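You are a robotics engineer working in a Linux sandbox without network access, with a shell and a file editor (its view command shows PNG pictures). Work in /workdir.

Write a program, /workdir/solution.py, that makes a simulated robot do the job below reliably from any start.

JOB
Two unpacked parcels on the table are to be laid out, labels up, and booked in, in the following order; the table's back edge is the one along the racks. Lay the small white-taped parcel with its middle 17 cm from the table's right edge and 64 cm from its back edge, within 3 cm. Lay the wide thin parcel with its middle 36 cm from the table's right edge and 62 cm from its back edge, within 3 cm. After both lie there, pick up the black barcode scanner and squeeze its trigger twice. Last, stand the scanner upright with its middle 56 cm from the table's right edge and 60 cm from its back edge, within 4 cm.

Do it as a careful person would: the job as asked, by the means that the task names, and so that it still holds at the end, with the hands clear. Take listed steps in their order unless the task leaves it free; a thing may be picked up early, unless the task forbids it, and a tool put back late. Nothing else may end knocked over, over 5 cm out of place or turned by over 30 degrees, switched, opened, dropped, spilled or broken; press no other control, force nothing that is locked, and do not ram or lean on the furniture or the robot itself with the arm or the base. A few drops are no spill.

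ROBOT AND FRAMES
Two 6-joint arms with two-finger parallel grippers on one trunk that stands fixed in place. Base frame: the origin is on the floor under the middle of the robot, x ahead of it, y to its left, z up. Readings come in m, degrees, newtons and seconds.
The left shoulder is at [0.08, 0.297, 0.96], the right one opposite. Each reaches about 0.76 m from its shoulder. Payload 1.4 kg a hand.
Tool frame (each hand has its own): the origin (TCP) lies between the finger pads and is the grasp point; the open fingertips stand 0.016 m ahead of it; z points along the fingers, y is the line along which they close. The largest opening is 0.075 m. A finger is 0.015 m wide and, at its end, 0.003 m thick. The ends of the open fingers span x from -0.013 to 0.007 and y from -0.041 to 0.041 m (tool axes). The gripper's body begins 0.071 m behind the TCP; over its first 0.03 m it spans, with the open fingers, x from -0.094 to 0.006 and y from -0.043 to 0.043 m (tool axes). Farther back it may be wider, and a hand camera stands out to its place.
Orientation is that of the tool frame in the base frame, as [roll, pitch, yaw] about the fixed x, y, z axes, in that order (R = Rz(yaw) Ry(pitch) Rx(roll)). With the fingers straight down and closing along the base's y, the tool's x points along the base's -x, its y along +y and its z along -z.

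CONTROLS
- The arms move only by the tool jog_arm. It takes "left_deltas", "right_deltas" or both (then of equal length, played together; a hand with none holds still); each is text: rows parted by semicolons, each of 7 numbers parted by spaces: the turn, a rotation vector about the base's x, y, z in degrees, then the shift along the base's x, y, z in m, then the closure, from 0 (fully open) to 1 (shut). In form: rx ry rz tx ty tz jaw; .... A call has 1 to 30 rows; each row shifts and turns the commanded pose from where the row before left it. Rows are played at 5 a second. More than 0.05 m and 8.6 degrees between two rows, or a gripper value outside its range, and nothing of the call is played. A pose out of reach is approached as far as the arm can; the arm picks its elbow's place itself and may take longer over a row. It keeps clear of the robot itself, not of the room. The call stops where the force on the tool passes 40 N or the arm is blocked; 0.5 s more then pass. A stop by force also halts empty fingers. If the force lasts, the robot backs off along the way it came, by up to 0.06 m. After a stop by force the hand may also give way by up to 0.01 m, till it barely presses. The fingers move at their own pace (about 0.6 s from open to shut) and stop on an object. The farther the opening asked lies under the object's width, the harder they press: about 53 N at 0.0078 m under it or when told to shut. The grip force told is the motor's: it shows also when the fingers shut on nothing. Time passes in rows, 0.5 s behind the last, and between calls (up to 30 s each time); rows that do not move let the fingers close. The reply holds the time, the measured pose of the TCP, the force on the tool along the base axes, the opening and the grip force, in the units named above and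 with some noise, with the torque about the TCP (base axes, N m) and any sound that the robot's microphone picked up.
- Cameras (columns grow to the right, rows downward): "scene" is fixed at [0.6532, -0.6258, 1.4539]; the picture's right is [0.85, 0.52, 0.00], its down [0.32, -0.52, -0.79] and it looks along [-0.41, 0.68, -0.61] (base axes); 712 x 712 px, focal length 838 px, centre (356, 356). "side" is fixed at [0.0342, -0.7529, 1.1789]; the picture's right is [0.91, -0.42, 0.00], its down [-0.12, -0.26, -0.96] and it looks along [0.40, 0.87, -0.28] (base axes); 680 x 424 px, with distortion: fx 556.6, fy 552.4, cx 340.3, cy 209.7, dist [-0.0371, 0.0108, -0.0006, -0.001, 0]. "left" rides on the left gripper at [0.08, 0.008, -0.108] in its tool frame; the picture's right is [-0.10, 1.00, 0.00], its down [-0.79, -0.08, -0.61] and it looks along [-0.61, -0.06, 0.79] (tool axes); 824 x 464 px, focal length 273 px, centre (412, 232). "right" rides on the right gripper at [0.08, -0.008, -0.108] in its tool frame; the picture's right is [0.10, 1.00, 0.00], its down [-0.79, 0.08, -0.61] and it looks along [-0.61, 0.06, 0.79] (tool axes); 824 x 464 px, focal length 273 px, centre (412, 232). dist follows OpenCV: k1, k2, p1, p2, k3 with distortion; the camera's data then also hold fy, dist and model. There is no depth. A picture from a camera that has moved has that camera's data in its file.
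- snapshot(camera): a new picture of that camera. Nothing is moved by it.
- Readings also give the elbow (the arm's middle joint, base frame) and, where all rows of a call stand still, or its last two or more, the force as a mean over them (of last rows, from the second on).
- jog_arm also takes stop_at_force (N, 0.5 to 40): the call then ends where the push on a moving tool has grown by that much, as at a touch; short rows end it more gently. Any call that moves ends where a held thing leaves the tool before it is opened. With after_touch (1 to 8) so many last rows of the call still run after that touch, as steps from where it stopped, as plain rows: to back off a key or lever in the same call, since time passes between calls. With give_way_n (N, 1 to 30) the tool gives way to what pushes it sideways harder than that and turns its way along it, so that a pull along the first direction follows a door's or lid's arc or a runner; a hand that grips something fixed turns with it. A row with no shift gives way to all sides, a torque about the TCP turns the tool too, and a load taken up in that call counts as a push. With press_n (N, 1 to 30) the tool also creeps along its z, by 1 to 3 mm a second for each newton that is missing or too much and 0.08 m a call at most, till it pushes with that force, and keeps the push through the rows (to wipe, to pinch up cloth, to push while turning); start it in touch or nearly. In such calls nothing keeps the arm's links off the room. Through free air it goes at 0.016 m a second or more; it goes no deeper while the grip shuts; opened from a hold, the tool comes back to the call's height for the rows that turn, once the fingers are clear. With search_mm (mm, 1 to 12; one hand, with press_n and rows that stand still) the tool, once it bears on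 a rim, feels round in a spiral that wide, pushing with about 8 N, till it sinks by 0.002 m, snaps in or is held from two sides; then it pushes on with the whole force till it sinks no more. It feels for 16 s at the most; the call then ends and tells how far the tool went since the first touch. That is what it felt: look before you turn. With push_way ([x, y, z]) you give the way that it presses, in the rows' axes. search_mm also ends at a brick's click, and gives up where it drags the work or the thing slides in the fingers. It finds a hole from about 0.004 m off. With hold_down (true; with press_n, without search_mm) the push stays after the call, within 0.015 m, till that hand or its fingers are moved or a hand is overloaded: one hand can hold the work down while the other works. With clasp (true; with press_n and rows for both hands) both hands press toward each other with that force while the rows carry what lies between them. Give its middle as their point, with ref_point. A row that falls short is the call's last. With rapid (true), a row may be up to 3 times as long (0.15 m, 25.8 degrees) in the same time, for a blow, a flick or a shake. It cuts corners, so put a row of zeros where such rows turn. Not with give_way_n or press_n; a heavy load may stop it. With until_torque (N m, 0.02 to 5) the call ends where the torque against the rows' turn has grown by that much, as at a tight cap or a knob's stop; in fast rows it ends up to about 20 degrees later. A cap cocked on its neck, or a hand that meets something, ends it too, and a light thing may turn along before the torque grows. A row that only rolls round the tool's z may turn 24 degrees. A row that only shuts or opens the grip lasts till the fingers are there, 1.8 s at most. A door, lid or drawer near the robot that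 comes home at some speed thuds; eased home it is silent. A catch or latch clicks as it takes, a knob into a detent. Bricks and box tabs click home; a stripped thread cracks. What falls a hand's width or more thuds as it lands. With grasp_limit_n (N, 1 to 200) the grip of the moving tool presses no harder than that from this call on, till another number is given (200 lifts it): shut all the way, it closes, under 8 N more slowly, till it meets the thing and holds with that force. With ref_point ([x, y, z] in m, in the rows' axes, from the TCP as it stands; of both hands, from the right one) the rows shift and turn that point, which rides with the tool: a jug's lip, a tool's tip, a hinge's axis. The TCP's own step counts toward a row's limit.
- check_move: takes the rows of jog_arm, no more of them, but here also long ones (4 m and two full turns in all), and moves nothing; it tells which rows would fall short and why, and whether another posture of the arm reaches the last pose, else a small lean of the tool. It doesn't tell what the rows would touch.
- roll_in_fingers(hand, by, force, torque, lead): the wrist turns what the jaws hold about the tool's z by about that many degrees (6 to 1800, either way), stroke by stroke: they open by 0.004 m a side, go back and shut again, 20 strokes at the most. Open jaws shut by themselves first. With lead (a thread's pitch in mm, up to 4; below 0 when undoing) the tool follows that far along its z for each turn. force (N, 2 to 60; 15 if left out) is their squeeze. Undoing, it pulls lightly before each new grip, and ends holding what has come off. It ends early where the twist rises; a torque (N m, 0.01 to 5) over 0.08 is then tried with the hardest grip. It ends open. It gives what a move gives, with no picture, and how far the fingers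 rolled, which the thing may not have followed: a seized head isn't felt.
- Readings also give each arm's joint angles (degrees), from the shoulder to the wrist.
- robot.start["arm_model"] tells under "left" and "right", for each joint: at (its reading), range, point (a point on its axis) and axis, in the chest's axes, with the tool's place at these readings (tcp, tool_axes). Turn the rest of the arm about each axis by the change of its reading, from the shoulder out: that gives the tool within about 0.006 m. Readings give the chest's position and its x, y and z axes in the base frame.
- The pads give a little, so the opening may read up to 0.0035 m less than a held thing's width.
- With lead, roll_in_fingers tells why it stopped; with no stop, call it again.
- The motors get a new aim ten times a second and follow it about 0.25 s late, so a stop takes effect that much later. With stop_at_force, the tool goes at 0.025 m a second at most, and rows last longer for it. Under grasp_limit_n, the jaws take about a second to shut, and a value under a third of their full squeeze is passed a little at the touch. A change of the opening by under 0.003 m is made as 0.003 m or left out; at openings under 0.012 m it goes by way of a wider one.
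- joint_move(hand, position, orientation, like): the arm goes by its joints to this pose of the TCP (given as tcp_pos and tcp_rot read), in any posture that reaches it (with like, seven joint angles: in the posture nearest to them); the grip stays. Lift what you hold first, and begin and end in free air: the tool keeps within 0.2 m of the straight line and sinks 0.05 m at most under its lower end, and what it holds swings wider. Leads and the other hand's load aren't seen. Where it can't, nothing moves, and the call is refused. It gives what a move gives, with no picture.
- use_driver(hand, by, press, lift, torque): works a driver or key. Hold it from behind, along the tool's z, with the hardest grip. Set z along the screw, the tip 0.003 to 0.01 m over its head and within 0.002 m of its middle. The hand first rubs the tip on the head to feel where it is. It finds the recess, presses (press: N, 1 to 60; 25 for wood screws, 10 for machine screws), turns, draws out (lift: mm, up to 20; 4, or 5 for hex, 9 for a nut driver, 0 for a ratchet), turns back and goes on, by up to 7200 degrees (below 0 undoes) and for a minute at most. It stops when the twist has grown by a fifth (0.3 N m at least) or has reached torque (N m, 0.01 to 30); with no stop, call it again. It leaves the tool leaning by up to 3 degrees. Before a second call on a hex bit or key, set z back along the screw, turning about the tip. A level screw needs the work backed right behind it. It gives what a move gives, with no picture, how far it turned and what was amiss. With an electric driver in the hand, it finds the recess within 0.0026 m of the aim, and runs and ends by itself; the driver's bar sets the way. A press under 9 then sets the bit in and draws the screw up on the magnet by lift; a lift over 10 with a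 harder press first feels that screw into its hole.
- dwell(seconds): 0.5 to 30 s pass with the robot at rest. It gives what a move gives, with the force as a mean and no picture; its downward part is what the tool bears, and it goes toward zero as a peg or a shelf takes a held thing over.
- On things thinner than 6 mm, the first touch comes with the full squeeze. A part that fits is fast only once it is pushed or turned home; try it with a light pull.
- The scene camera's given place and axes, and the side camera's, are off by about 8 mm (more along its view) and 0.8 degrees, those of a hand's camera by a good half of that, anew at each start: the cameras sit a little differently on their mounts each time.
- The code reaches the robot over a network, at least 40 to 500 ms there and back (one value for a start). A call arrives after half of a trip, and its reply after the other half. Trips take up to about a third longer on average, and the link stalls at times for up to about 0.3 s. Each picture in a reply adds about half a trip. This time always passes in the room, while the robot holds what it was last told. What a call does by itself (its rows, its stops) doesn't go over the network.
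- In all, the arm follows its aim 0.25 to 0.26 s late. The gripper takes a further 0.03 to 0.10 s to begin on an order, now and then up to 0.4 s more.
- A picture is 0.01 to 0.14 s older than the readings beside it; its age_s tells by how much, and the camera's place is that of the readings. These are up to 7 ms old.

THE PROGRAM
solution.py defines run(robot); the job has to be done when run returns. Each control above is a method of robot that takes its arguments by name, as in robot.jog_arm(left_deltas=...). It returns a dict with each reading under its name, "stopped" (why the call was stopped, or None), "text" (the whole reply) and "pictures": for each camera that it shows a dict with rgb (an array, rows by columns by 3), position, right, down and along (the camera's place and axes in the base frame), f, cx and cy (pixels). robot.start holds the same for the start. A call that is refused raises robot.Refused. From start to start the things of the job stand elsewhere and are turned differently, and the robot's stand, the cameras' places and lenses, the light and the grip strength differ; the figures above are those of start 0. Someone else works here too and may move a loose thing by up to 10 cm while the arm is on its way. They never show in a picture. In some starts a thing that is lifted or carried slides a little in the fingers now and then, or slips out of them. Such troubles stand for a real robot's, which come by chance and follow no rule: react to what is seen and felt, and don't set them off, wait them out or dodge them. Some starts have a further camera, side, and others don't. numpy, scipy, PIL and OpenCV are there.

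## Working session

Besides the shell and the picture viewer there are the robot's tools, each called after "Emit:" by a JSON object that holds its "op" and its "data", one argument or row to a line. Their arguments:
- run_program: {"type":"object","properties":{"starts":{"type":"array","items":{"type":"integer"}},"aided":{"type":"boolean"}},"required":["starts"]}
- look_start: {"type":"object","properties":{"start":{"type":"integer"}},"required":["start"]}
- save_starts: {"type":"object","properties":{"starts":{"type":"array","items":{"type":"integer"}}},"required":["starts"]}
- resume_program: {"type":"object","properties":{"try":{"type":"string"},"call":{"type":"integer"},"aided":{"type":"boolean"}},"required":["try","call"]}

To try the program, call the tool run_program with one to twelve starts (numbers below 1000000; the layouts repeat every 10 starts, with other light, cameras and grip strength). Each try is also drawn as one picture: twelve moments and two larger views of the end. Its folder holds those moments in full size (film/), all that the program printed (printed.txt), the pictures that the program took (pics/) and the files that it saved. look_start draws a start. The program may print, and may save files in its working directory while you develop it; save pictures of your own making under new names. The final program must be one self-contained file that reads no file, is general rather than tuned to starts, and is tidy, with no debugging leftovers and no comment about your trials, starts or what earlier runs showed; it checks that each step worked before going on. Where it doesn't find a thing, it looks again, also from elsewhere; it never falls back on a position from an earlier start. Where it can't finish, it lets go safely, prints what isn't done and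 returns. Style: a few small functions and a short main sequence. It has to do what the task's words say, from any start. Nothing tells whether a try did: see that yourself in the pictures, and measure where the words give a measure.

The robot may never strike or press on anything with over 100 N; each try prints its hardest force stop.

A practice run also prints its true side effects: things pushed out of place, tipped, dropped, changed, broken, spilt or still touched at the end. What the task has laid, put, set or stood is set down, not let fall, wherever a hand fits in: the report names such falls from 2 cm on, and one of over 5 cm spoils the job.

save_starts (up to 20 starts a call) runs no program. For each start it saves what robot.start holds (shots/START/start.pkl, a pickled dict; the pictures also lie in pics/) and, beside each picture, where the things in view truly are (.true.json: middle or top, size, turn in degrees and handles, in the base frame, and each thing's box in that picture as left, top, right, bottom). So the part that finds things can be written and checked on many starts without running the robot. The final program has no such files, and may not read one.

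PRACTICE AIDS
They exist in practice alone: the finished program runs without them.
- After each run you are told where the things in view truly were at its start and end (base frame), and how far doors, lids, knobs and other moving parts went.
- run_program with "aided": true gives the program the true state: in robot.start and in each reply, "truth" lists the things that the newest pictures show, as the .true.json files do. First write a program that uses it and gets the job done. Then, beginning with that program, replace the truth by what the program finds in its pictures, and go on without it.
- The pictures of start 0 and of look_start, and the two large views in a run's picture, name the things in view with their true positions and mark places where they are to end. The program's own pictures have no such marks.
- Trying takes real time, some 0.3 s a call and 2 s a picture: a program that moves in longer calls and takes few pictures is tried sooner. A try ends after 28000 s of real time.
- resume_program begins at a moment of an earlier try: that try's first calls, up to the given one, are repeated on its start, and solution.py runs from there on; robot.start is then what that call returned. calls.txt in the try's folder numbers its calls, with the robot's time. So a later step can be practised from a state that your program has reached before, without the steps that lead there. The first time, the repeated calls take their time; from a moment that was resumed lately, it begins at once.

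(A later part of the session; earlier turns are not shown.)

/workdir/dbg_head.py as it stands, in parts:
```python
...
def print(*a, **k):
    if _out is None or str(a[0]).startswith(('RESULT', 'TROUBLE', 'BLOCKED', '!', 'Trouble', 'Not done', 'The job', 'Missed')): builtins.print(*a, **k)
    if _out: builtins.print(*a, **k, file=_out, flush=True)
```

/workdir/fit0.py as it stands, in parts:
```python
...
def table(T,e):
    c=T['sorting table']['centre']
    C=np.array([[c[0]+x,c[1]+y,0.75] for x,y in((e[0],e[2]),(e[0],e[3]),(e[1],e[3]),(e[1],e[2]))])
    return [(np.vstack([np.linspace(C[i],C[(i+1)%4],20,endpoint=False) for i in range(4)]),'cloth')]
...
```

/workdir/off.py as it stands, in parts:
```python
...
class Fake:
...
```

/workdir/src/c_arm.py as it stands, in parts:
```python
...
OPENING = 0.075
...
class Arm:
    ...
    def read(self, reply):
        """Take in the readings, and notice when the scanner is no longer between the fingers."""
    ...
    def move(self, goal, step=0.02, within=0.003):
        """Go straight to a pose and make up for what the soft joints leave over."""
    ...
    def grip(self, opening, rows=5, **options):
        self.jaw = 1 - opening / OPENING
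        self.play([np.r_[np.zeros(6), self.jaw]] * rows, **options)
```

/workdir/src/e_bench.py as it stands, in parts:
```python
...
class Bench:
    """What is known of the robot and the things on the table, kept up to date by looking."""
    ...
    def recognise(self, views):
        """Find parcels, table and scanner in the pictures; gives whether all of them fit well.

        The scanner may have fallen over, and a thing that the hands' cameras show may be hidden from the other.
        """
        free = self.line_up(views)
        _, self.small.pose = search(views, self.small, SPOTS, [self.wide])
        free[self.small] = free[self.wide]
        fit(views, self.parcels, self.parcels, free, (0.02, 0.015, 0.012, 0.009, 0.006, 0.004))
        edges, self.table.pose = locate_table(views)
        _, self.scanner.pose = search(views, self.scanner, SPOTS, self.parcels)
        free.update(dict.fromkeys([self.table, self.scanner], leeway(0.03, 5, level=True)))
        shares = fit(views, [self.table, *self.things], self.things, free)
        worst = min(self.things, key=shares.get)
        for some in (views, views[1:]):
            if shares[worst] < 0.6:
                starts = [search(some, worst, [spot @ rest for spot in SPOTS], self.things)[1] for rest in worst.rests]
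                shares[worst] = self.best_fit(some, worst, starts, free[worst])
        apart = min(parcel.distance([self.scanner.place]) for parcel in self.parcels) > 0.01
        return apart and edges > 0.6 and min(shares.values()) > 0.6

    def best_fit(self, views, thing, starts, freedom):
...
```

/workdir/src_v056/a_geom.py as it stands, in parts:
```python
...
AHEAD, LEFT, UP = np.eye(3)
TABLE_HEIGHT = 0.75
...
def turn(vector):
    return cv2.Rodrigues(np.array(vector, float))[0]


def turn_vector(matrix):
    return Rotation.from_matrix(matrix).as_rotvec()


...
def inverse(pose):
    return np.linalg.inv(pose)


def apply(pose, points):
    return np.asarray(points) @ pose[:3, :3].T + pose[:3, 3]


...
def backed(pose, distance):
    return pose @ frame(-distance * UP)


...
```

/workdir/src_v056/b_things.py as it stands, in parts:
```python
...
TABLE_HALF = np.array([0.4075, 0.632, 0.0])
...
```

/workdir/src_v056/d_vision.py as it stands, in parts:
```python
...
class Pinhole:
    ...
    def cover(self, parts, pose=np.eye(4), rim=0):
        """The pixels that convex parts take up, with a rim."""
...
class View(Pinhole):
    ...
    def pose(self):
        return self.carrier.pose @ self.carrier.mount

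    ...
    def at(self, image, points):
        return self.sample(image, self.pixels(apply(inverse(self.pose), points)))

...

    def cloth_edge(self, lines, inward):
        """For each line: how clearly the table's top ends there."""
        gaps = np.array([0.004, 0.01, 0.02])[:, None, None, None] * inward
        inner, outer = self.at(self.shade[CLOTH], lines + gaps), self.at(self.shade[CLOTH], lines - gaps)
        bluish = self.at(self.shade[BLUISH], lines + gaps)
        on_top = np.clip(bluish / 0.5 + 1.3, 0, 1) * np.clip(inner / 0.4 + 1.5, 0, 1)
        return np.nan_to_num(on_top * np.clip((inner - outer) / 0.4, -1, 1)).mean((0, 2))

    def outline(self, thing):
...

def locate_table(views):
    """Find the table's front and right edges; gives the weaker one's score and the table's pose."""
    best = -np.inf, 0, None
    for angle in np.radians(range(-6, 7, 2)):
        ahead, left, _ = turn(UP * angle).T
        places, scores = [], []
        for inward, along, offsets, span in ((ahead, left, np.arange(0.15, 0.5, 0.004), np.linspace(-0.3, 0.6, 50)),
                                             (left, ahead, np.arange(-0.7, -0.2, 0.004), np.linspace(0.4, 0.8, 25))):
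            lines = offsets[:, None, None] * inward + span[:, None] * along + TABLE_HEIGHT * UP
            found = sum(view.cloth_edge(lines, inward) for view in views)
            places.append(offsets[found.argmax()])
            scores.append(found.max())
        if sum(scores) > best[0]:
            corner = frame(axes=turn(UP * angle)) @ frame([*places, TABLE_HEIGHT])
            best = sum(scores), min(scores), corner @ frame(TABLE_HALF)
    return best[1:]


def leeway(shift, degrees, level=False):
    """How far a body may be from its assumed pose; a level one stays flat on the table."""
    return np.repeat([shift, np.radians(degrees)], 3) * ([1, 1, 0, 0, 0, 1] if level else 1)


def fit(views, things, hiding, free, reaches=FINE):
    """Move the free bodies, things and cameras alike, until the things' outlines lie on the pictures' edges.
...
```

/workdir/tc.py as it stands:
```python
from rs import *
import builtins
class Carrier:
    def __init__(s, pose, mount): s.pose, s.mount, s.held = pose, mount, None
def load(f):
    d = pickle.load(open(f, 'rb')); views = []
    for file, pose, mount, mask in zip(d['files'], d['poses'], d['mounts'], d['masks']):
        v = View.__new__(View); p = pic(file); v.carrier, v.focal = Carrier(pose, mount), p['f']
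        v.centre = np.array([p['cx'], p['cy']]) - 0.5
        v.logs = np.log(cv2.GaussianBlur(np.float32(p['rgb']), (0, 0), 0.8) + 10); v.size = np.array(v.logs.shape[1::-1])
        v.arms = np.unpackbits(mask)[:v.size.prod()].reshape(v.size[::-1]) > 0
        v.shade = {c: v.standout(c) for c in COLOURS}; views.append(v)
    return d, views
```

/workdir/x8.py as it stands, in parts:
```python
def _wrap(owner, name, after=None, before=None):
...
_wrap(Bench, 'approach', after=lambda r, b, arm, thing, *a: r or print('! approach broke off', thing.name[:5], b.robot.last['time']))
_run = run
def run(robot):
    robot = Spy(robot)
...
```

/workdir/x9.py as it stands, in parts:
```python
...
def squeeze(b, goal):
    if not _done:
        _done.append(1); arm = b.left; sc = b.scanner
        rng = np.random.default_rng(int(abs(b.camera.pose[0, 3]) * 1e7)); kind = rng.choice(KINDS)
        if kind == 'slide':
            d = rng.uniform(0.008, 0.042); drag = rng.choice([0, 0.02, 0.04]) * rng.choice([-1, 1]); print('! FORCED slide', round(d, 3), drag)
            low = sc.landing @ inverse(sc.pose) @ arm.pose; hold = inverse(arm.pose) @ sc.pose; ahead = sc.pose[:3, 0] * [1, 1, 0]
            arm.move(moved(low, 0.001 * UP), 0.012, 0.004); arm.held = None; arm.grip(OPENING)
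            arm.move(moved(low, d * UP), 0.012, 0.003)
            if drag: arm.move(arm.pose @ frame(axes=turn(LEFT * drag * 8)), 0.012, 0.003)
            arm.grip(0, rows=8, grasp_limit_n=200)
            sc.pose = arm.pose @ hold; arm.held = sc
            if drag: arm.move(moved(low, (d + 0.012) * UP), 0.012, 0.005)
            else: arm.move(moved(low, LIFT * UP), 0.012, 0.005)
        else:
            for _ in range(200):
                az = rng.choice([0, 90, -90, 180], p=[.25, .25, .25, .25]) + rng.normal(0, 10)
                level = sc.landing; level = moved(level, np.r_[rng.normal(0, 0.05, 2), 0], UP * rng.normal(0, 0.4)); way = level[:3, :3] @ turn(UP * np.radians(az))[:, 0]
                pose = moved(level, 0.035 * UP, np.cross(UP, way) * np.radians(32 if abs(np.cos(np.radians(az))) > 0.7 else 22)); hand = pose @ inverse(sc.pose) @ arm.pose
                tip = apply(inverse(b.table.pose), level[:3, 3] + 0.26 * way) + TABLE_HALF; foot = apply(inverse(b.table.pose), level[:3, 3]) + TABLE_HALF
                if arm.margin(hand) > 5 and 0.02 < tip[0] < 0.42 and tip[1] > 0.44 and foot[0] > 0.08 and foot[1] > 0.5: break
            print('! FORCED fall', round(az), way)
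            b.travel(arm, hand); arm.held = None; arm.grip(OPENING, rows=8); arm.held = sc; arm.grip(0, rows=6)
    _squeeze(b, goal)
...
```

View /workdir/view/tab.png

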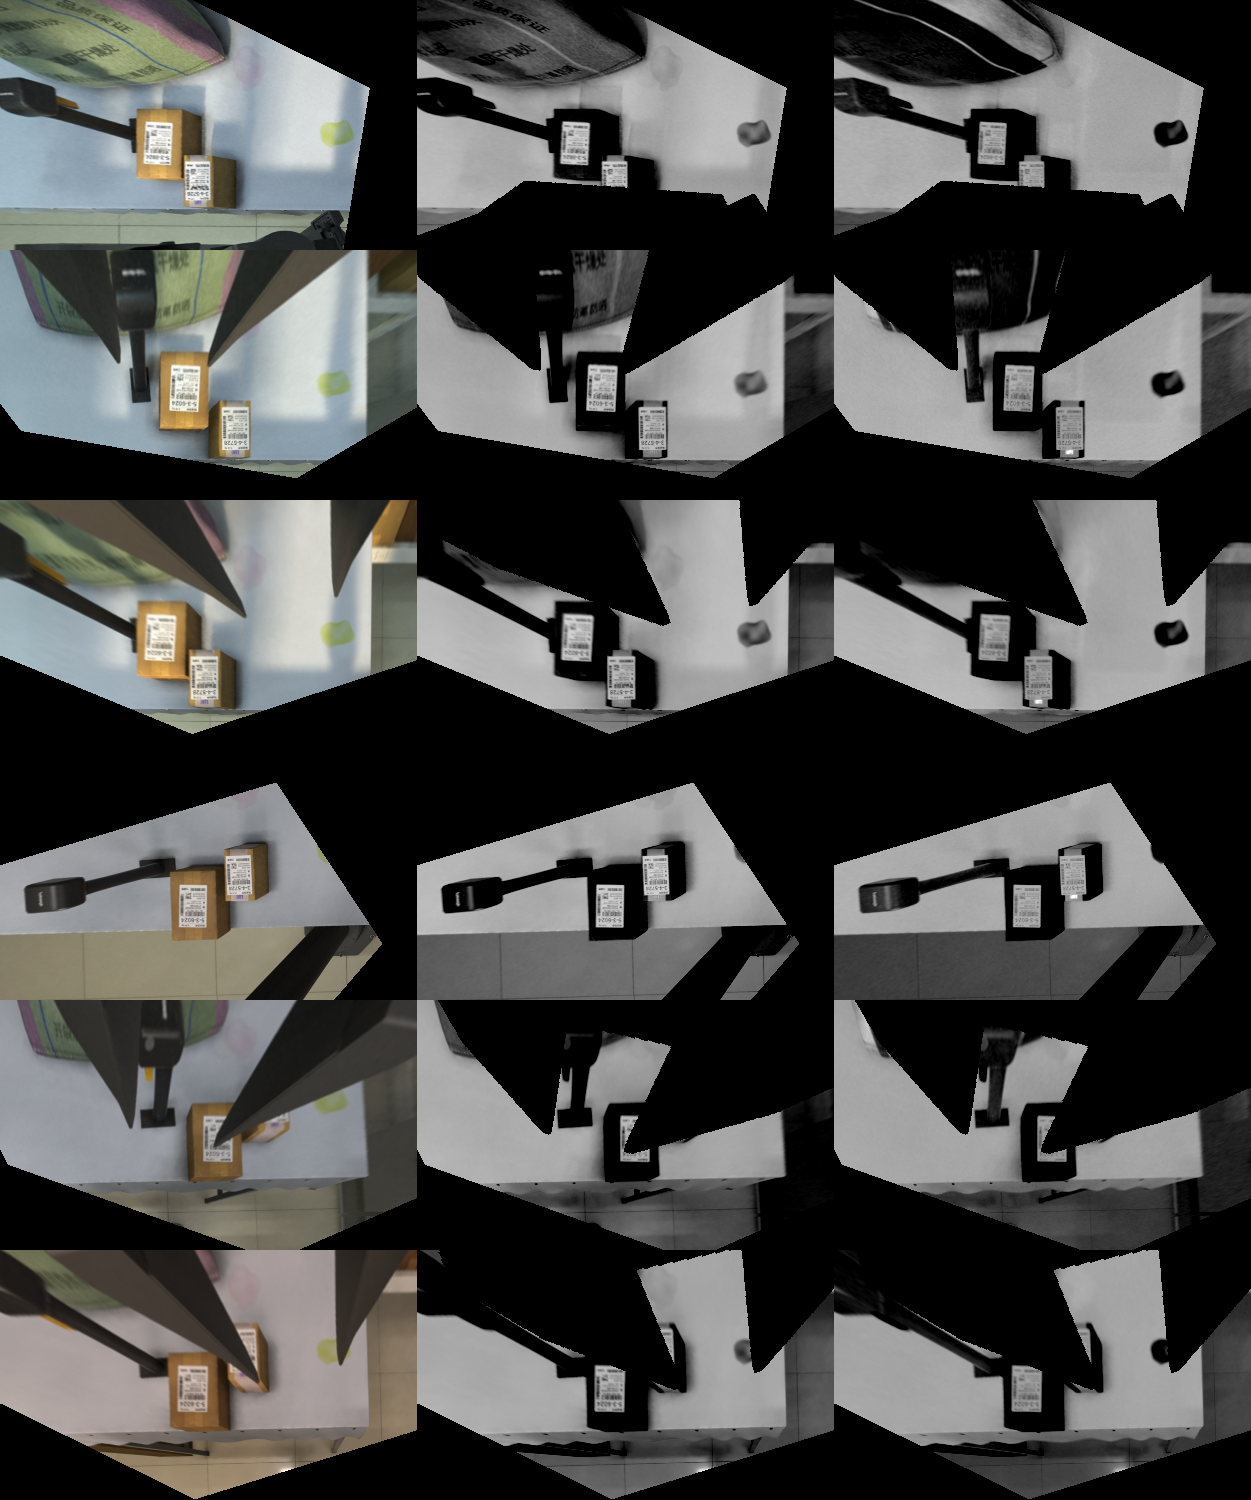

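```bash
cd /workdir; cat > tc3.py <<'E'
from tc import *
R = {}
for f in sorted(glob.glob('cache/*.pkl'))[int(sys.argv[1])::2]:
    d, views = load(f)
    if min(d['shares']) < 0.7: continue
    rec = {}
    for angle in (-4, -2, 0, 2, 4):
        ahead, left, _ = turn(UP * np.radians(angle)).T
        for name, inward, along, offsets, span in (('front', ahead, left, np.arange(0.15, 0.5, 0.004), np.linspace(-0.3, 0.6, 50)), ('right', left, ahead, np.arange(-0.7, -0.2, 0.004), np.linspace(0.4, 0.8, 25))):
            lines = offsets[:, None, None] * inward + span[:, None] * along + TABLE_HEIGHT * UP
            gaps = np.array([0.004, 0.01, 0.02])[:, None, None, None] * inward
            S = {}
            for v in views:
                ci, co, bi, bo = (v.at(v.shade[c], lines + s * gaps) for c in (CLOTH, BLUISH) for s in (1, -1))
                top = np.clip(bi / 0.5 + 1.3, 0, 1) * np.clip(ci / 0.4 + 1.5, 0, 1); topb = np.clip(bi / 0.5 + 1.3, 0, 1)
                cs, bs = np.clip((ci - co) / 0.4, -1, 1), np.clip((bi - bo) / 0.4, -1, 1)
                for k, val in dict(A=top * cs, B=top * bs, C=top * np.minimum(cs, bs), D=topb * bs, E=top * (cs + bs) / 2, F=topb * np.minimum(cs, bs), G=topb * np.clip((bi - bo) / 0.3, -1, 1)).items():
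                    S[k] = S.get(k, 0) + np.nan_to_num(val).mean((0, 2))
            true = (np.array(d['table']) - TABLE_HALF[:2]); pt = np.array([true[0], 0.15, 0]) if name == 'front' else np.array([0.6, true[1], 0])
            for k, s in S.items(): rec[angle, name, k] = (s, offsets - pt @ inward)
    R[f] = rec
pickle.dump(R, open(f'tc3_{sys.argv[1]}.pkl', 'wb'))
E
(OMP_NUM_THREADS=1 python3 tc3.py 0 &) ; OMP_NUM_THREADS=1 python3 tc3.py 1; sleep 8; cat > tc4.py <<'E'
import pickle, numpy as np
R = {**pickle.load(open('tc3_0.pkl', 'rb')), **pickle.load(open('tc3_1.pkl', 'rb'))}
for name in ('front', 'right'):
    for k in 'ABCDEFG':
        rows = []
        for f, rec in R.items():
            t = max((s[abs(o) < 0.035].max(), o[abs(o) < 0.035][s[abs(o) < 0.035].argmax()]) for a in (-4, -2, 0, 2, 4) for s, o in [rec[a, name, k]])
            fl = max(s[abs(o) > 0.05].max() for a in (-4, -2, 0, 2, 4) for s, o in [rec[a, name, k]])
            rows.append((t[0] - fl, t[0], fl, t[1], f))
        rows.sort(); a = np.array([r[:4] for r in rows])
        print(name, k, 'true min', np.sort(a[:, 1])[:4].round(2), 'false max', np.sort(a[:, 2])[-4:].round(2), 'margin', a[:4, 0].round(2), 'err', (a[:, 3].mean() * 1000).round(1), (a[:, 3].std() * 1000).round(1), [r[4][6:-4] for r in rows[:3]])
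E
python3 tc4.py
```

```text
front A true min [0.53 0.64 1.02 1.1 ] false max [0.89 0.92 0.93 0.93] margin [-0.1   0.1   0.22  0.27] err 2.6 4.7 ['056_start74_0', '056_start74_2', '056_start79_0']
front B true min [0.53 0.64 1.16 1.17] false max [0.78 0.79 0.81 0.81] margin [0.26 0.38 0.41 0.41] err 2.5 4.7 ['056_start74_0', '056_start74_2', '056_start79_0']
front C true min [0.53 0.64 1.   1.08] false max [0.73 0.75 0.77 0.77] margin [0.32 0.41 0.41 0.42] err 2.4 4.7 ['056_start74_0', '056_start74_2', '056_start79_0']
front D true min [0.58 0.65 1.19 1.23] false max [0.83 0.85 0.85 0.85] margin [0.26 0.33 0.37 0.41] err 2.4 4.7 ['056_start74_0', '056_start74_2', '035_start61239_0']
front E true min [0.53 0.64 1.15 1.15] false max [0.84 0.84 0.86 0.87] margin [0.14 0.26 0.31 0.35] err 2.5 4.7 ['056_start74_0', '056_start74_2', '056_start79_0']
front F true min [0.57 0.64 1.02 1.13] false max [0.76 0.79 0.8  0.81] margin [0.31 0.37 0.43 0.43] err 2.3 4.7 ['056_start74_0', '056_start74_2', '056_start79_0']
front G true min [0.59 0.65 1.19 1.23] false max [0.9  0.92 0.92 0.93] margin [0.26 0.3  0.31 0.35] err 2.5 4.7 ['056_start74_0', '035_start61239_0', '056_start74_2']
right A true min [0.78 0.83 0.85 0.89] false max [0.94 0.95 0.96 0.98] margin [0.25 0.29 0.36 0.38] err 3.4 5.6 ['025_start41_1', '028_start3325_3', '026_start111_1']
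right B true min [0.78 0.82 0.84 0.89] false max [0.92 0.92 0.94 0.95] margin [0.24 0.27 0.37 0.44] err 3.1 5.8 ['025_start41_1', '028_start3325_3', '026_start107_1']
right C true min [0.78 0.82 0.84 0.89] false max [0.82 0.83 0.85 0.87] margin [0.35 0.36 0.48 0.49] err 3.1 5.7 ['025_start41_1', '028_start3325_3', '026_start107_1']
right D true min [0.81 0.88 0.89 0.91] false max [0.98 0.99 1.03 1.12] margin [0.13 0.25 0.29 0.37] err 2.5 5.9 ['028_start3325_3', '025_start41_1', '026_start111_1']
right E true min [0.78 0.83 0.85 0.89] false max [0.93 0.94 0.94 0.94] margin [0.25 0.28 0.37 0.42] err 3.2 5.5 ['025_start41_1', '028_start3325_3', '026_start107_1']
right F true min [0.81 0.88 0.89 0.91] false max [0.87 0.91 0.95 1.02] margin [0.23 0.36 0.43 0.49] err 2.5 5.7 ['028_start3325_3', '025_start41_1', '026_start111_1']
right G true min [0.82 0.88 0.89 0.92] false max [1.04 1.05 1.09 1.17] margin [0.09 0.17 0.21 0.34] err 2.6 5.9 ['028_start3325_3', '025_start41_1', '026_start111_1']
```

```bash
cd /workdir; python3 - <<'E'
def sub(f, a, b):
    s = open(f).read(); assert s.count(a) == 1, (f, a, s.count(a)); open(f, 'w').write(s.replace(a, b))
f = 'src/d_vision.py'
sub(f, '''    def cloth_edge(self, lines, inward):
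        """For each line: how clearly the table's top ends there."""
        gaps = np.array([0.004, 0.01, 0.02])[:, None, None, None] * inward
        inner, outer = self.at(self.shade[CLOTH], lines + gaps), self.at(self.shade[CLOTH], lines - gaps)
        bluish = self.at(self.shade[BLUISH], lines + gaps)
        on_top = np.clip(bluish / 0.5 + 1.3, 0, 1) * np.clip(inner / 0.4 + 1.5, 0, 1)
        return np.nan_to_num(on_top * np.clip((inner - outer) / 0.4, -1, 1)).mean((0, 2))
''', '''    def cloth_edge(self, lines, inward, hiding):
        """For each line: how clearly the table's top ends there, in brightness and in hue."""
        gaps = np.array([0.004, 0.01, 0.02])[:, None, None, None] * inward
        hidden = self.cover([apply(thing.pose, part) for thing in hiding for part in thing.parts], rim=3)
        shades = [np.where(hidden, np.nan, self.shade[colour]) for colour in (CLOTH, BLUISH)]
        inner, outer = (np.array([self.at(shade, lines + side * gaps) for shade in shades]) for side in (1, -1))
        on_top = np.clip(inner[0] / 0.4 + 1.5, 0, 1) * np.clip(inner[1] / 0.5 + 1.3, 0, 1)
        return np.nan_to_num(on_top * np.clip((inner - outer).min(0) / 0.4, -1, 1)).mean((0, 2))
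''')
sub(f, 'def locate_table(views):', 'def locate_table(views, hiding):')
sub(f, 'view.cloth_edge(lines, inward)', 'view.cloth_edge(lines, inward, hiding)')
sub('src/e_bench.py', 'locate_table(views)', 'locate_table(views, self.parcels)')
E
cat > tc5.py <<'E'
from tc import *
b = Bench(Fake(0))
for f in sorted(glob.glob('cache/*.pkl'))[int(sys.argv[1])::2]:
    d, views = load(f)
    if min(d['shares']) < 0.7: continue
    for p, P in zip(b.parcels, d['parcels']): p.pose = P
    e, P = locate_table(views, b.parcels); err = (P[:2, 3] - d['table']) * 1000
    false = []
    ahead, left, _ = P[:3, :3].T; corner = apply(P, -TABLE_HALF)
    for inward, along, offsets, span in ((ahead, left, np.arange(0.15, 0.5, 0.004), np.linspace(-0.3, 0.6, 50)), (left, ahead, np.arange(-0.7, -0.2, 0.004), np.linspace(0.4, 0.8, 25))):
        lines = offsets[:, None, None] * inward + span[:, None] * along + TABLE_HEIGHT * UP
        s = sum(v.cloth_edge(lines, inward, b.parcels) for v in views); false.append(s[abs(offsets - corner @ inward) > 0.04].max())
    b.table.pose = P
    free = {views[0].carrier: leeway(0.008, 1.2), views[1].carrier: leeway(0.008, 3), views[2].carrier: leeway(0.008, 3), b.wide: leeway(0.05, 10, True), b.small: leeway(0.05, 10, True), b.table: leeway(0.03, 5, True)}
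    sh = fit(views, [b.table, *b.parcels], b.parcels, free)
    rel = [(inverse(b.table.pose) @ p.pose)[:2, 3] for p in b.parcels]
    builtins.print(f[6:-4], *(f'{v:.2f}' for v in (e, *false, sh[b.table])), *(f'{v:.0f}' for v in (*err, *((b.table.pose[:2, 3] - d['table']) * 1000))), flush=True)
E
(OMP_NUM_THREADS=1 python3 tc5.py 0 > c2.txt &) ; OMP_NUM_THREADS=1 python3 tc5.py 1 > c3.txt; sleep 8; cat c2.txt c3.txt | wc -l;  for k in 2 5; do echo low $k; cat c2.txt c3.txt | sort -k$k -n | head -6; done; for k in 3 4; do echo high $k; cat c2.txt c3.txt | sort -k$k -n | tail -4; done; cat c2.txt c3.txt | awk '$8>14||$8<-14||$9>14||$9<-14'
```

```text
265
low 2
056_start74_0 0.49 0.01 0.35 0.77 4 12 4 -1
056_start74_2 0.53 0.01 0.41 0.62 8 0 11 -7
027_start213_0 0.71 0.03 0.23 0.85 -13 23 -11 8
028_start3334_1 0.80 0.19 0.04 0.87 8 4 6 -3
027_start219_0 0.82 0.30 0.29 0.86 -0 12 -3 2
027_start214_1 0.83 0.33 0.06 0.87 12 0 9 2
low 5
037_start7005_0 1.82 0.26 0.12 0.61 -0 6 -2 -1
028_start3325_3 0.93 0.18 0.37 0.62 4 2 -2 -2
037_start7005_1 1.76 0.44 0.14 0.62 -0 2 0 -3
056_start74_2 0.53 0.01 0.41 0.62 8 0 11 -7
020_start31_0 1.30 0.26 0.25 0.70 2 4 -1 -0
028_start3331_0 1.18 0.20 0.32 0.71 -2 4 -2 3
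high 3
035_start61232_0 1.24 0.46 0.26 0.82 4 8 -1 1
019_start25_0 1.10 0.47 0.24 0.86 -0 10 -4 5
037_start7045_0 1.21 0.49 0.11 0.86 -0 6 -6 1
056_start75_0 1.13 0.52 0.27 0.83 -0 6 -2 6
high 4
056_start74_2 0.53 0.01 0.41 0.62 8 0 11 -7
027_start217_0 1.32 0.03 0.42 0.86 6 -8 -2 -2
035_start61237_0 1.80 0.02 0.42 0.83 2 -4 -2 -4
028_start3326_2 1.75 0.05 0.44 0.80 -0 0 -3 -0
```

```bash
cd /workdir; python3 - <<'E'
def sub(f, a, b):
    s = open(f).read(); assert s.count(a) == 1, (f, a, s.count(a)); open(f, 'w').write(s.replace(a, b))
sub('src/e_bench.py', '''        return apart and edges > 0.6 and min(shares.values()) > 0.6
''', '''        return apart and edges > 0.3 and shares.pop(self.table) > 0.5 and min(shares.values()) > 0.6
''')
sub('x9.py', "arm.grip(OPENING, rows=8); arm.held = sc; arm.grip(0, rows=6)", "arm.grip(OPENING, rows=8); arm.move(backed(arm.pose, 0.07), 0.02, 0.02); arm.held = sc; arm.grip(0, rows=6)")
extra = '''
_hold = []
_wrap(Bench, 'approach', before=lambda b, arm, thing, hold, d: _hold.append((thing, hold)), after=lambda r, *a: _hold.clear())
def _off(r, b, thing, arm):
    if _hold and thing is b.scanner:
        d = inverse(thing.pose @ _hold[-1][1]) @ arm.pose
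        print('  OFF', arm.side, (d[:3, 3] * 1000).round(1), np.degrees(turn_vector(d[:3, :3])).round(1))
_wrap(Bench, 'sight', after=_off)
'''
for f in ('x8.py', 'x9.py'):
    sub(f, "_run = run\n", extra + "_run = run\n")
E
sed -i "s/^KINDS = .*/KINDS = ['fall']/" x9.py; ./mk.sh x9.py
```

```text
1287 solution.py
```

Emit:
{"op": "run_program", "data": {
  "starts": [70,72,73,74,75,81,82,86,87,88,89,94],
  "aided": true
}}

```text
start 70: the program ran to its end; ended at 376 s after 200 calls; force stops 0; side effects: none; picture: runs/058_start70/film.png
truly, at the start (base frame, m): slim white-taped parcel middle [0.489, 0.018, 0.777], turned 0.0 degrees; sorting table middle [0.674, 0.27, 0.375], turned -90.0 degrees; thin flat parcel middle [0.434, 0.138, 0.772], turned 0.0 degrees; barcode scanner middle [0.449, 0.277, 0.846], turned -79.0 degrees; barcode scanner trigger middle [0.416, 0.27, 0.875], turned to -0.0 degrees (shut 0.0, open 12.0)
truly, at the end (base frame, m): slim white-taped parcel middle [0.451, -0.195, 0.777], turned -1.0 degrees; sorting table middle [0.674, 0.27, 0.375], turned -90.0 degrees; thin flat parcel middle [0.463, -0.008, 0.772], turned -1.0 degrees; barcode scanner middle [0.428, 0.339, 0.846], turned -101.0 degrees; barcode scanner trigger middle [0.395, 0.345, 0.875], turned to -0.0 degrees (shut 0.0, open 12.0); woven sack middle [0.786, 0.302, 1.113]
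truly, parts that move: barcode scanner trigger turns from 0 (shut) to 12 (open) degrees: -0 at the start, -0 to -0 on the way, -0 at the end
! FORCED fall -90 [0.3383 0.9411 0.    ]
Trouble: the scanner has slipped out of the fingers
! RAISE rest [3] [0.5195 0.4185 0.7808] sc err [-6  6  0] tilt 88/88
! RAISE rest [3] [0.4144 0.3464 0.7759] sc err [-6 11 -5] tilt 88/88
Trouble: the left arm finds no free way
Trouble: the left arm finds no free way
Trouble: the left arm finds no free way
Trouble: the left arm finds no free way
Not done: squeeze the trigger twice, stand the scanner on its place, check the result

start 72: the program ran to its end; ended at 545 s after 262 calls; force stops 0; side effects: none; picture: runs/058_start72/film.png
truly, at the start (base frame, m): slim white-taped parcel middle [0.485, -0.134, 0.777], turned 0.0 degrees; sorting table middle [0.774, 0.22, 0.375], turned -90.0 degrees; thin flat parcel middle [0.551, 0.136, 0.772], turned 0.0 degrees; barcode scanner middle [0.634, 0.361, 0.846], turned -72.0 degrees; barcode scanner trigger middle [0.602, 0.35, 0.875], turned to -0.0 degrees (shut 0.0, open 12.0)
truly, at the end (base frame, m): slim white-taped parcel middle [0.548, -0.25, 0.777], turned -1.0 degrees; sorting table middle [0.774, 0.22, 0.375], turned -90.0 degrees; thin flat parcel middle [0.56, -0.06, 0.772], turned -1.0 degrees; barcode scanner middle [0.577, 0.142, 0.846], turned -111.0 degrees; barcode scanner trigger middle [0.546, 0.154, 0.875], turned to -0.0 degrees (shut 0.0, open 12.0)
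truly, parts that move: barcode scanner trigger turns from 0 (shut) to 12 (open) degrees: -0 at the start, -0 to 12 on the way, -0 at the end
! FORCED fall -81 [-0.3024  0.9532  0.    ]
Trouble: the scanner has slipped out of the fingers
! RAISE rest [3] [0.6353 0.4958 0.7808] sc err [3 4 0] tilt 88/88
Trouble: the left hand is held up on its way
The job is done.

start 73: the program ran to its end; ended at 687 s after 342 calls; force stops 0; side effects: handset tipped; handset was dropped, not set down; picture: runs/058_start73/film.png
truly, at the start (base frame, m): slim white-taped parcel middle [0.548, -0.072, 0.777], turned 0.0 degrees; sorting table middle [0.774, 0.22, 0.375], turned -90.0 degrees; thin flat parcel middle [0.46, 0.068, 0.772], turned 0.0 degrees; barcode scanner middle [0.555, 0.222, 0.846], turned -177.0 degrees; barcode scanner trigger middle [0.554, 0.255, 0.875], turned to -0.0 degrees (shut 0.0, open 12.0)
truly, at the end (base frame, m): slim white-taped parcel middle [0.546, -0.25, 0.777], turned -1.0 degrees; sorting table middle [0.774, 0.22, 0.375], turned -90.0 degrees; thin flat parcel middle [0.558, -0.056, 0.772], turned 0.0 degrees; barcode scanner middle [0.76, 0.075, 0.804], turned 77.0 degrees; barcode scanner trigger middle [0.79, 0.067, 0.773], turned to -0.0 degrees (shut 0.0, open 12.0)
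truly, parts that move: barcode scanner trigger turns from 0 (shut) to 12 (open) degrees: -0 at the start, -0 to -0 on the way, -0 at the end
! FORCED fall 2 [0.2171 0.9761 0.    ]
Trouble: the left hand is held up on its way
Trouble: the left hand cannot put the scanner on its place
BLOCKED left None ['left hand out of reach, approached as far as the arm can: row 2 (row 2: joint 4 at its end (1 is at the shoulder); short by 0.005 m and 1.0 degrees)']
BLOCKED left None ['left hand out of reach, approached as far as the arm can: row 1 (row 1: joint 4 at its end (1 is at the shoulder); short by 0.006 m and 1.0 degrees)']
BLOCKED left None ['left hand out of reach, approached as far as the arm can: row 1 (row 1: joint 4 at its end (1 is at the shoulder); short by 0.005 m and 1.0 degrees)']
Trouble: the left arm cannot reach far enough
Trouble: the scanner has slid in the fingers
Trouble: the scanner has slipped out of the fingers
! RAISE rest [1] [0.7593 0.0744 0.8029] sc err [-1 -1 -1] tilt 86/85
Trouble: no hand can get at the fallen scanner
! RAISE rest [1] [0.7594 0.0747 0.8029] sc err [-1  0 -1] tilt 86/85
Trouble: no hand can get at the fallen scanner
Not done: squeeze the trigger twice, stand the scanner on its place

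start 74: the program ran to its end; ended at 483 s after 254 calls; force stops 0; side effects: none; picture: runs/058_start74/film.png
truly, at the start (base frame, m): slim white-taped parcel middle [0.342, 0.032, 0.777], turned 0.0 degrees; sorting table middle [0.674, 0.22, 0.375], turned -90.0 degrees; thin flat parcel middle [0.45, 0.159, 0.772], turned 0.0 degrees; barcode scanner middle [0.494, 0.279, 0.846], turned 95.0 degrees; barcode scanner trigger middle [0.527, 0.282, 0.875], turned to -0.0 degrees (shut 0.0, open 12.0)
truly, at the end (base frame, m): slim white-taped parcel middle [0.447, -0.254, 0.777], turned -1.0 degrees; sorting table middle [0.674, 0.22, 0.375], turned -90.0 degrees; thin flat parcel middle [0.464, -0.05, 0.772], turned 0.0 degrees; barcode scanner middle [0.484, 0.149, 0.846], turned -120.0 degrees; barcode scanner trigger middle [0.455, 0.166, 0.875], turned to -0.0 degrees (shut 0.0, open 12.0)
truly, parts that move: barcode scanner trigger turns from 0 (shut) to 12 (open) degrees: -0 at the start, -0 to 12 on the way, -0 at the end
! FORCED fall 84 [0.0054 1.     0.    ]
Trouble: the scanner has slipped out of the fingers
! RAISE rest [4] [0.4093 0.4251 0.7808] sc err [5 1 0] tilt 88/88
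The job is done.

start 75: the program ran to its end; ended at 685 s after 379 calls; force stops 0; side effects: none; picture: runs/058_start75/film.png
truly, at the start (base frame, m): slim white-taped parcel middle [0.456, -0.145, 0.777], turned 0.0 degrees; sorting table middle [0.774, 0.17, 0.375], turned -90.0 degrees; thin flat parcel middle [0.556, 0.11, 0.772], turned 0.0 degrees; barcode scanner middle [0.518, 0.32, 0.846], turned -171.0 degrees; barcode scanner trigger middle [0.513, 0.353, 0.875], turned to -0.0 degrees (shut 0.0, open 12.0)
truly, at the end (base frame, m): slim white-taped parcel middle [0.543, -0.294, 0.777], turned -1.0 degrees; sorting table middle [0.774, 0.17, 0.375], turned -90.0 degrees; thin flat parcel middle [0.562, -0.109, 0.772], turned -2.0 degrees; barcode scanner middle [0.582, 0.097, 0.846], turned 70.0 degrees; barcode scanner trigger middle [0.614, 0.085, 0.875], turned to -0.0 degrees (shut 0.0, open 12.0)
truly, parts that move: barcode scanner trigger turns from 0 (shut) to 12 (open) degrees: -0 at the start, -0 to 12 on the way, -0 at the end
! approach broke off small 66.6
! FORCED fall -72 [ 0.8414 -0.5404  0.    ]
Trouble: the scanner has slipped out of the fingers
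! RAISE rest [3] [0.5214 0.2279 0.7808] sc err [-2  3  0] tilt 88/88
! RAISE rest [3] [0.5204 0.2491 0.7812] sc err [-3  2  0] tilt 88/88
Trouble: the scanner has slipped out of the fingers
The job is done.

start 81: the program ran to its end; ended at 567 s after 294 calls; force stops 0; side effects: none; picture: runs/058_start81/film.png
truly, at the start (base frame, m): slim white-taped parcel middle [0.403, -0.161, 0.777], turned 0.0 degrees; sorting table middle [0.724, 0.22, 0.375], turned -90.0 degrees; thin flat parcel middle [0.432, 0.045, 0.772], turned 0.0 degrees; barcode scanner middle [0.452, 0.193, 0.846], turned -173.0 degrees; barcode scanner trigger middle [0.448, 0.226, 0.875], turned to -0.0 degrees (shut 0.0, open 12.0)
truly, at the end (base frame, m): slim white-taped parcel middle [0.497, -0.248, 0.777], turned -1.0 degrees; sorting table middle [0.724, 0.22, 0.375], turned -90.0 degrees; thin flat parcel middle [0.519, -0.061, 0.772], turned -1.0 degrees; barcode scanner middle [0.531, 0.15, 0.846], turned 80.0 degrees; barcode scanner trigger middle [0.564, 0.144, 0.875], turned to -0.0 degrees (shut 0.0, open 12.0)
truly, parts that move: barcode scanner trigger turns from 0 (shut) to 12 (open) degrees: -0 at the start, -0 to 12 on the way, -0 at the end
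! FORCED fall -4 [-0.3341  0.9425  0.    ]
Trouble: the scanner has slipped out of the fingers
! RAISE rest [1] [0.4538 0.1716 0.8029] sc err [-1 -3  0] tilt 86/86
Trouble: the scanner has slipped out of the fingers
! RAISE rest [1] [0.4609 0.1567 0.8029] sc err [-1 -2  0] tilt 86/86
The job is done.

start 82: the program ran to its end; ended at 534 s after 259 calls; force stops 0; side effects: none; picture: runs/058_start82/film.png
truly, at the start (base frame, m): slim white-taped parcel middle [0.485, -0.134, 0.777], turned 0.0 degrees; sorting table middle [0.774, 0.22, 0.375], turned -90.0 degrees; thin flat parcel middle [0.551, 0.136, 0.772], turned 0.0 degrees; barcode scanner middle [0.634, 0.361, 0.846], turned -72.0 degrees; barcode scanner trigger middle [0.602, 0.35, 0.875], turned to -0.0 degrees (shut 0.0, open 12.0)
truly, at the end (base frame, m): slim white-taped parcel middle [0.549, -0.249, 0.777], turned -1.0 degrees; sorting table middle [0.774, 0.22, 0.375], turned -90.0 degrees; thin flat parcel middle [0.562, -0.051, 0.772], turned -1.0 degrees; barcode scanner middle [0.578, 0.142, 0.846], turned -109.0 degrees; barcode scanner trigger middle [0.547, 0.153, 0.875], turned to -0.0 degrees (shut 0.0, open 12.0)
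truly, parts that move: barcode scanner trigger turns from 0 (shut) to 12 (open) degrees: -0 at the start, -0 to 12 on the way, -0 at the end
! FORCED fall 87 [ 0.1898 -0.9818  0.    ]
Trouble: the scanner has slipped out of the fingers
! RAISE rest [4] [0.6266 0.2592 0.7808] sc err [-8  6  0] tilt 88/88
BLOCKED right None ["right hand out of reach, approached as far as the arm can: row 1 (row 1: the arm can't take that pose from this posture; short by 0.0 m and 4.0 degrees)"]
The job is done.

start 86: the program ran to its end; ended at 479 s after 270 calls; force stops 0; side effects: none; picture: runs/058_start86/film.png
truly, at the start (base frame, m): slim white-taped parcel middle [0.514, -0.131, 0.777], turned 0.0 degrees; sorting table middle [0.674, 0.22, 0.375], turned -90.0 degrees; thin flat parcel middle [0.486, 0.039, 0.772], turned 0.0 degrees; barcode scanner middle [0.488, 0.39, 0.846], turned 20.0 degrees; barcode scanner trigger middle [0.499, 0.358, 0.875], turned to -0.0 degrees (shut 0.0, open 12.0)
truly, at the end (base frame, m): slim white-taped parcel middle [0.447, -0.242, 0.777], turned -1.0 degrees; sorting table middle [0.674, 0.22, 0.375], turned -90.0 degrees; thin flat parcel middle [0.47, -0.046, 0.772], turned 0.0 degrees; barcode scanner middle [0.481, 0.146, 0.846], turned 70.0 degrees; barcode scanner trigger middle [0.513, 0.134, 0.875], turned to -0.0 degrees (shut 0.0, open 12.0)
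truly, parts that move: barcode scanner trigger turns from 0 (shut) to 12 (open) degrees: -0 at the start, -0 to 12 on the way, -0 at the end
! approach broke off small 60.8
! FORCED fall -101 [-0.7903 -0.6128  0.    ]
Trouble: the scanner has slipped out of the fingers
! RAISE rest [3] [0.4016 0.3176 0.7808] sc err [ 1 -6  0] tilt 88/88
The job is done.

start 87: the program ran to its end; ended at 794 s after 344 calls; force stops 0; side effects: none; picture: runs/058_start87/film.png
truly, at the start (base frame, m): slim white-taped parcel middle [0.472, 0.011, 0.777], turned 0.0 degrees; sorting table middle [0.724, 0.22, 0.375], turned -90.0 degrees; thin flat parcel middle [0.544, 0.16, 0.772], turned 0.0 degrees; barcode scanner middle [0.504, 0.288, 0.846], turned 86.0 degrees; barcode scanner trigger middle [0.537, 0.285, 0.875], turned to -0.0 degrees (shut 0.0, open 12.0)
truly, at the end (base frame, m): slim white-taped parcel middle [0.499, -0.251, 0.777], turned -2.0 degrees; sorting table middle [0.724, 0.22, 0.375], turned -90.0 degrees; thin flat parcel middle [0.511, -0.062, 0.772], turned 1.0 degrees; barcode scanner middle [0.531, 0.144, 0.846], turned -110.0 degrees; barcode scanner trigger middle [0.5, 0.155, 0.875], turned to -0.0 degrees (shut 0.0, open 12.0)
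truly, parts that move: barcode scanner trigger turns from 0 (shut) to 12 (open) degrees: -0 at the start, -0 to 12 on the way, -0 at the end
! FORCED fall 191 [-0.8821 -0.4711  0.    ]
Trouble: the scanner has slipped out of the fingers
! RAISE rest [2] [0.4624 0.2236 0.7848] sc err [-1 -1  0] tilt 103/103
Trouble: the scanner has slipped out of the fingers
Trouble: the scanner has slipped out of the fingers
The job is done.

start 88: the program ran to its end; ended at 580 s after 288 calls; force stops 0; side effects: none; picture: runs/058_start88/film.png
truly, at the start (base frame, m): slim white-taped parcel middle [0.506, -0.173, 0.777], turned 0.0 degrees; sorting table middle [0.724, 0.17, 0.375], turned -90.0 degrees; thin flat parcel middle [0.43, 0.091, 0.772], turned 0.0 degrees; barcode scanner middle [0.385, 0.253, 0.846], turned 48.0 degrees; barcode scanner trigger middle [0.41, 0.231, 0.875], turned to -0.0 degrees (shut 0.0, open 12.0)
truly, at the end (base frame, m): slim white-taped parcel middle [0.505, -0.296, 0.777], turned -1.0 degrees; sorting table middle [0.724, 0.17, 0.375], turned -90.0 degrees; thin flat parcel middle [0.515, -0.104, 0.772], turned 0.0 degrees; barcode scanner middle [0.534, 0.097, 0.846], turned -110.0 degrees; barcode scanner trigger middle [0.502, 0.108, 0.875], turned to -0.0 degrees (shut 0.0, open 12.0)
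truly, parts that move: barcode scanner trigger turns from 0 (shut) to 12 (open) degrees: -0 at the start, -0 to 12 on the way, -0 at the end
! FORCED fall -83 [-0.2403 -0.9707  0.    ]
Trouble: the scanner has slipped out of the fingers
! RAISE rest [3] [0.3713 0.1212 0.7808] sc err [2 6 0] tilt 88/88
Trouble: the left arm finds no free way
The job is done.

start 89: the program ran to its end; ended at 554 s after 283 calls; force stops 0; side effects: none; picture: runs/058_start89/film.png
truly, at the start (base frame, m): slim white-taped parcel middle [0.369, -0.039, 0.777], turned 0.0 degrees; sorting table middle [0.674, 0.22, 0.375], turned -90.0 degrees; thin flat parcel middle [0.362, 0.089, 0.772], turned 0.0 degrees; barcode scanner middle [0.448, 0.437, 0.846], turned 18.0 degrees; barcode scanner trigger middle [0.458, 0.405, 0.875], turned to -0.0 degrees (shut 0.0, open 12.0)
truly, at the end (base frame, m): slim white-taped parcel middle [0.453, -0.244, 0.777], turned 1.0 degrees; sorting table middle [0.674, 0.22, 0.375], turned -90.0 degrees; thin flat parcel middle [0.466, -0.05, 0.772], turned 0.0 degrees; barcode scanner middle [0.485, 0.141, 0.846], turned -120.0 degrees; barcode scanner trigger middle [0.456, 0.158, 0.875], turned to -0.0 degrees (shut 0.0, open 12.0)
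truly, parts that move: barcode scanner trigger turns from 0 (shut) to 12 (open) degrees: -0 at the start, -0 to 12 on the way, -0 at the end
! FORCED fall -95 [ 0.3029 -0.953   0.    ]
Trouble: the scanner has slipped out of the fingers
! RAISE rest [3] [0.4222 0.2957 0.7808] sc err [-11   2   0] tilt 88/88
Trouble: the left arm finds no free way
The job is done.

start 94: the program ran to its end; ended at 588 s after 326 calls; force stops 0; side effects: none; picture: runs/058_start94/film.png
truly, at the start (base frame, m): slim white-taped parcel middle [0.342, 0.032, 0.777], turned 0.0 degrees; sorting table middle [0.674, 0.22, 0.375], turned -90.0 degrees; thin flat parcel middle [0.45, 0.159, 0.772], turned 0.0 degrees; barcode scanner middle [0.494, 0.279, 0.846], turned 95.0 degrees; barcode scanner trigger middle [0.527, 0.282, 0.875], turned to -0.0 degrees (shut 0.0, open 12.0)
truly, at the end (base frame, m): slim white-taped parcel middle [0.454, -0.247, 0.777], turned -1.0 degrees; sorting table middle [0.674, 0.22, 0.375], turned -90.0 degrees; thin flat parcel middle [0.468, -0.047, 0.772], turned -1.0 degrees; barcode scanner middle [0.48, 0.145, 0.846], turned 70.0 degrees; barcode scanner trigger middle [0.512, 0.134, 0.875], turned to -0.0 degrees (shut 0.0, open 12.0)
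truly, parts that move: barcode scanner trigger turns from 0 (shut) to 12 (open) degrees: -0 at the start, -0 to 12 on the way, -0 at the end
BLOCKED right None ['right hand out of reach, approached as far as the arm can: row 2 (row 2: joint 4 at its end (1 is at the shoulder); short by 0.005 m and 0.0 degrees)']
! approach broke off wide  119.0
! FORCED fall -105 [ 0.0474 -0.9989  0.    ]
Trouble: the scanner has slipped out of the fingers
! RAISE rest [3] [0.5243 0.2565 0.7808] sc err [11  0  0] tilt 88/88
Trouble: the scanner has slid in the fingers
The job is done.
```

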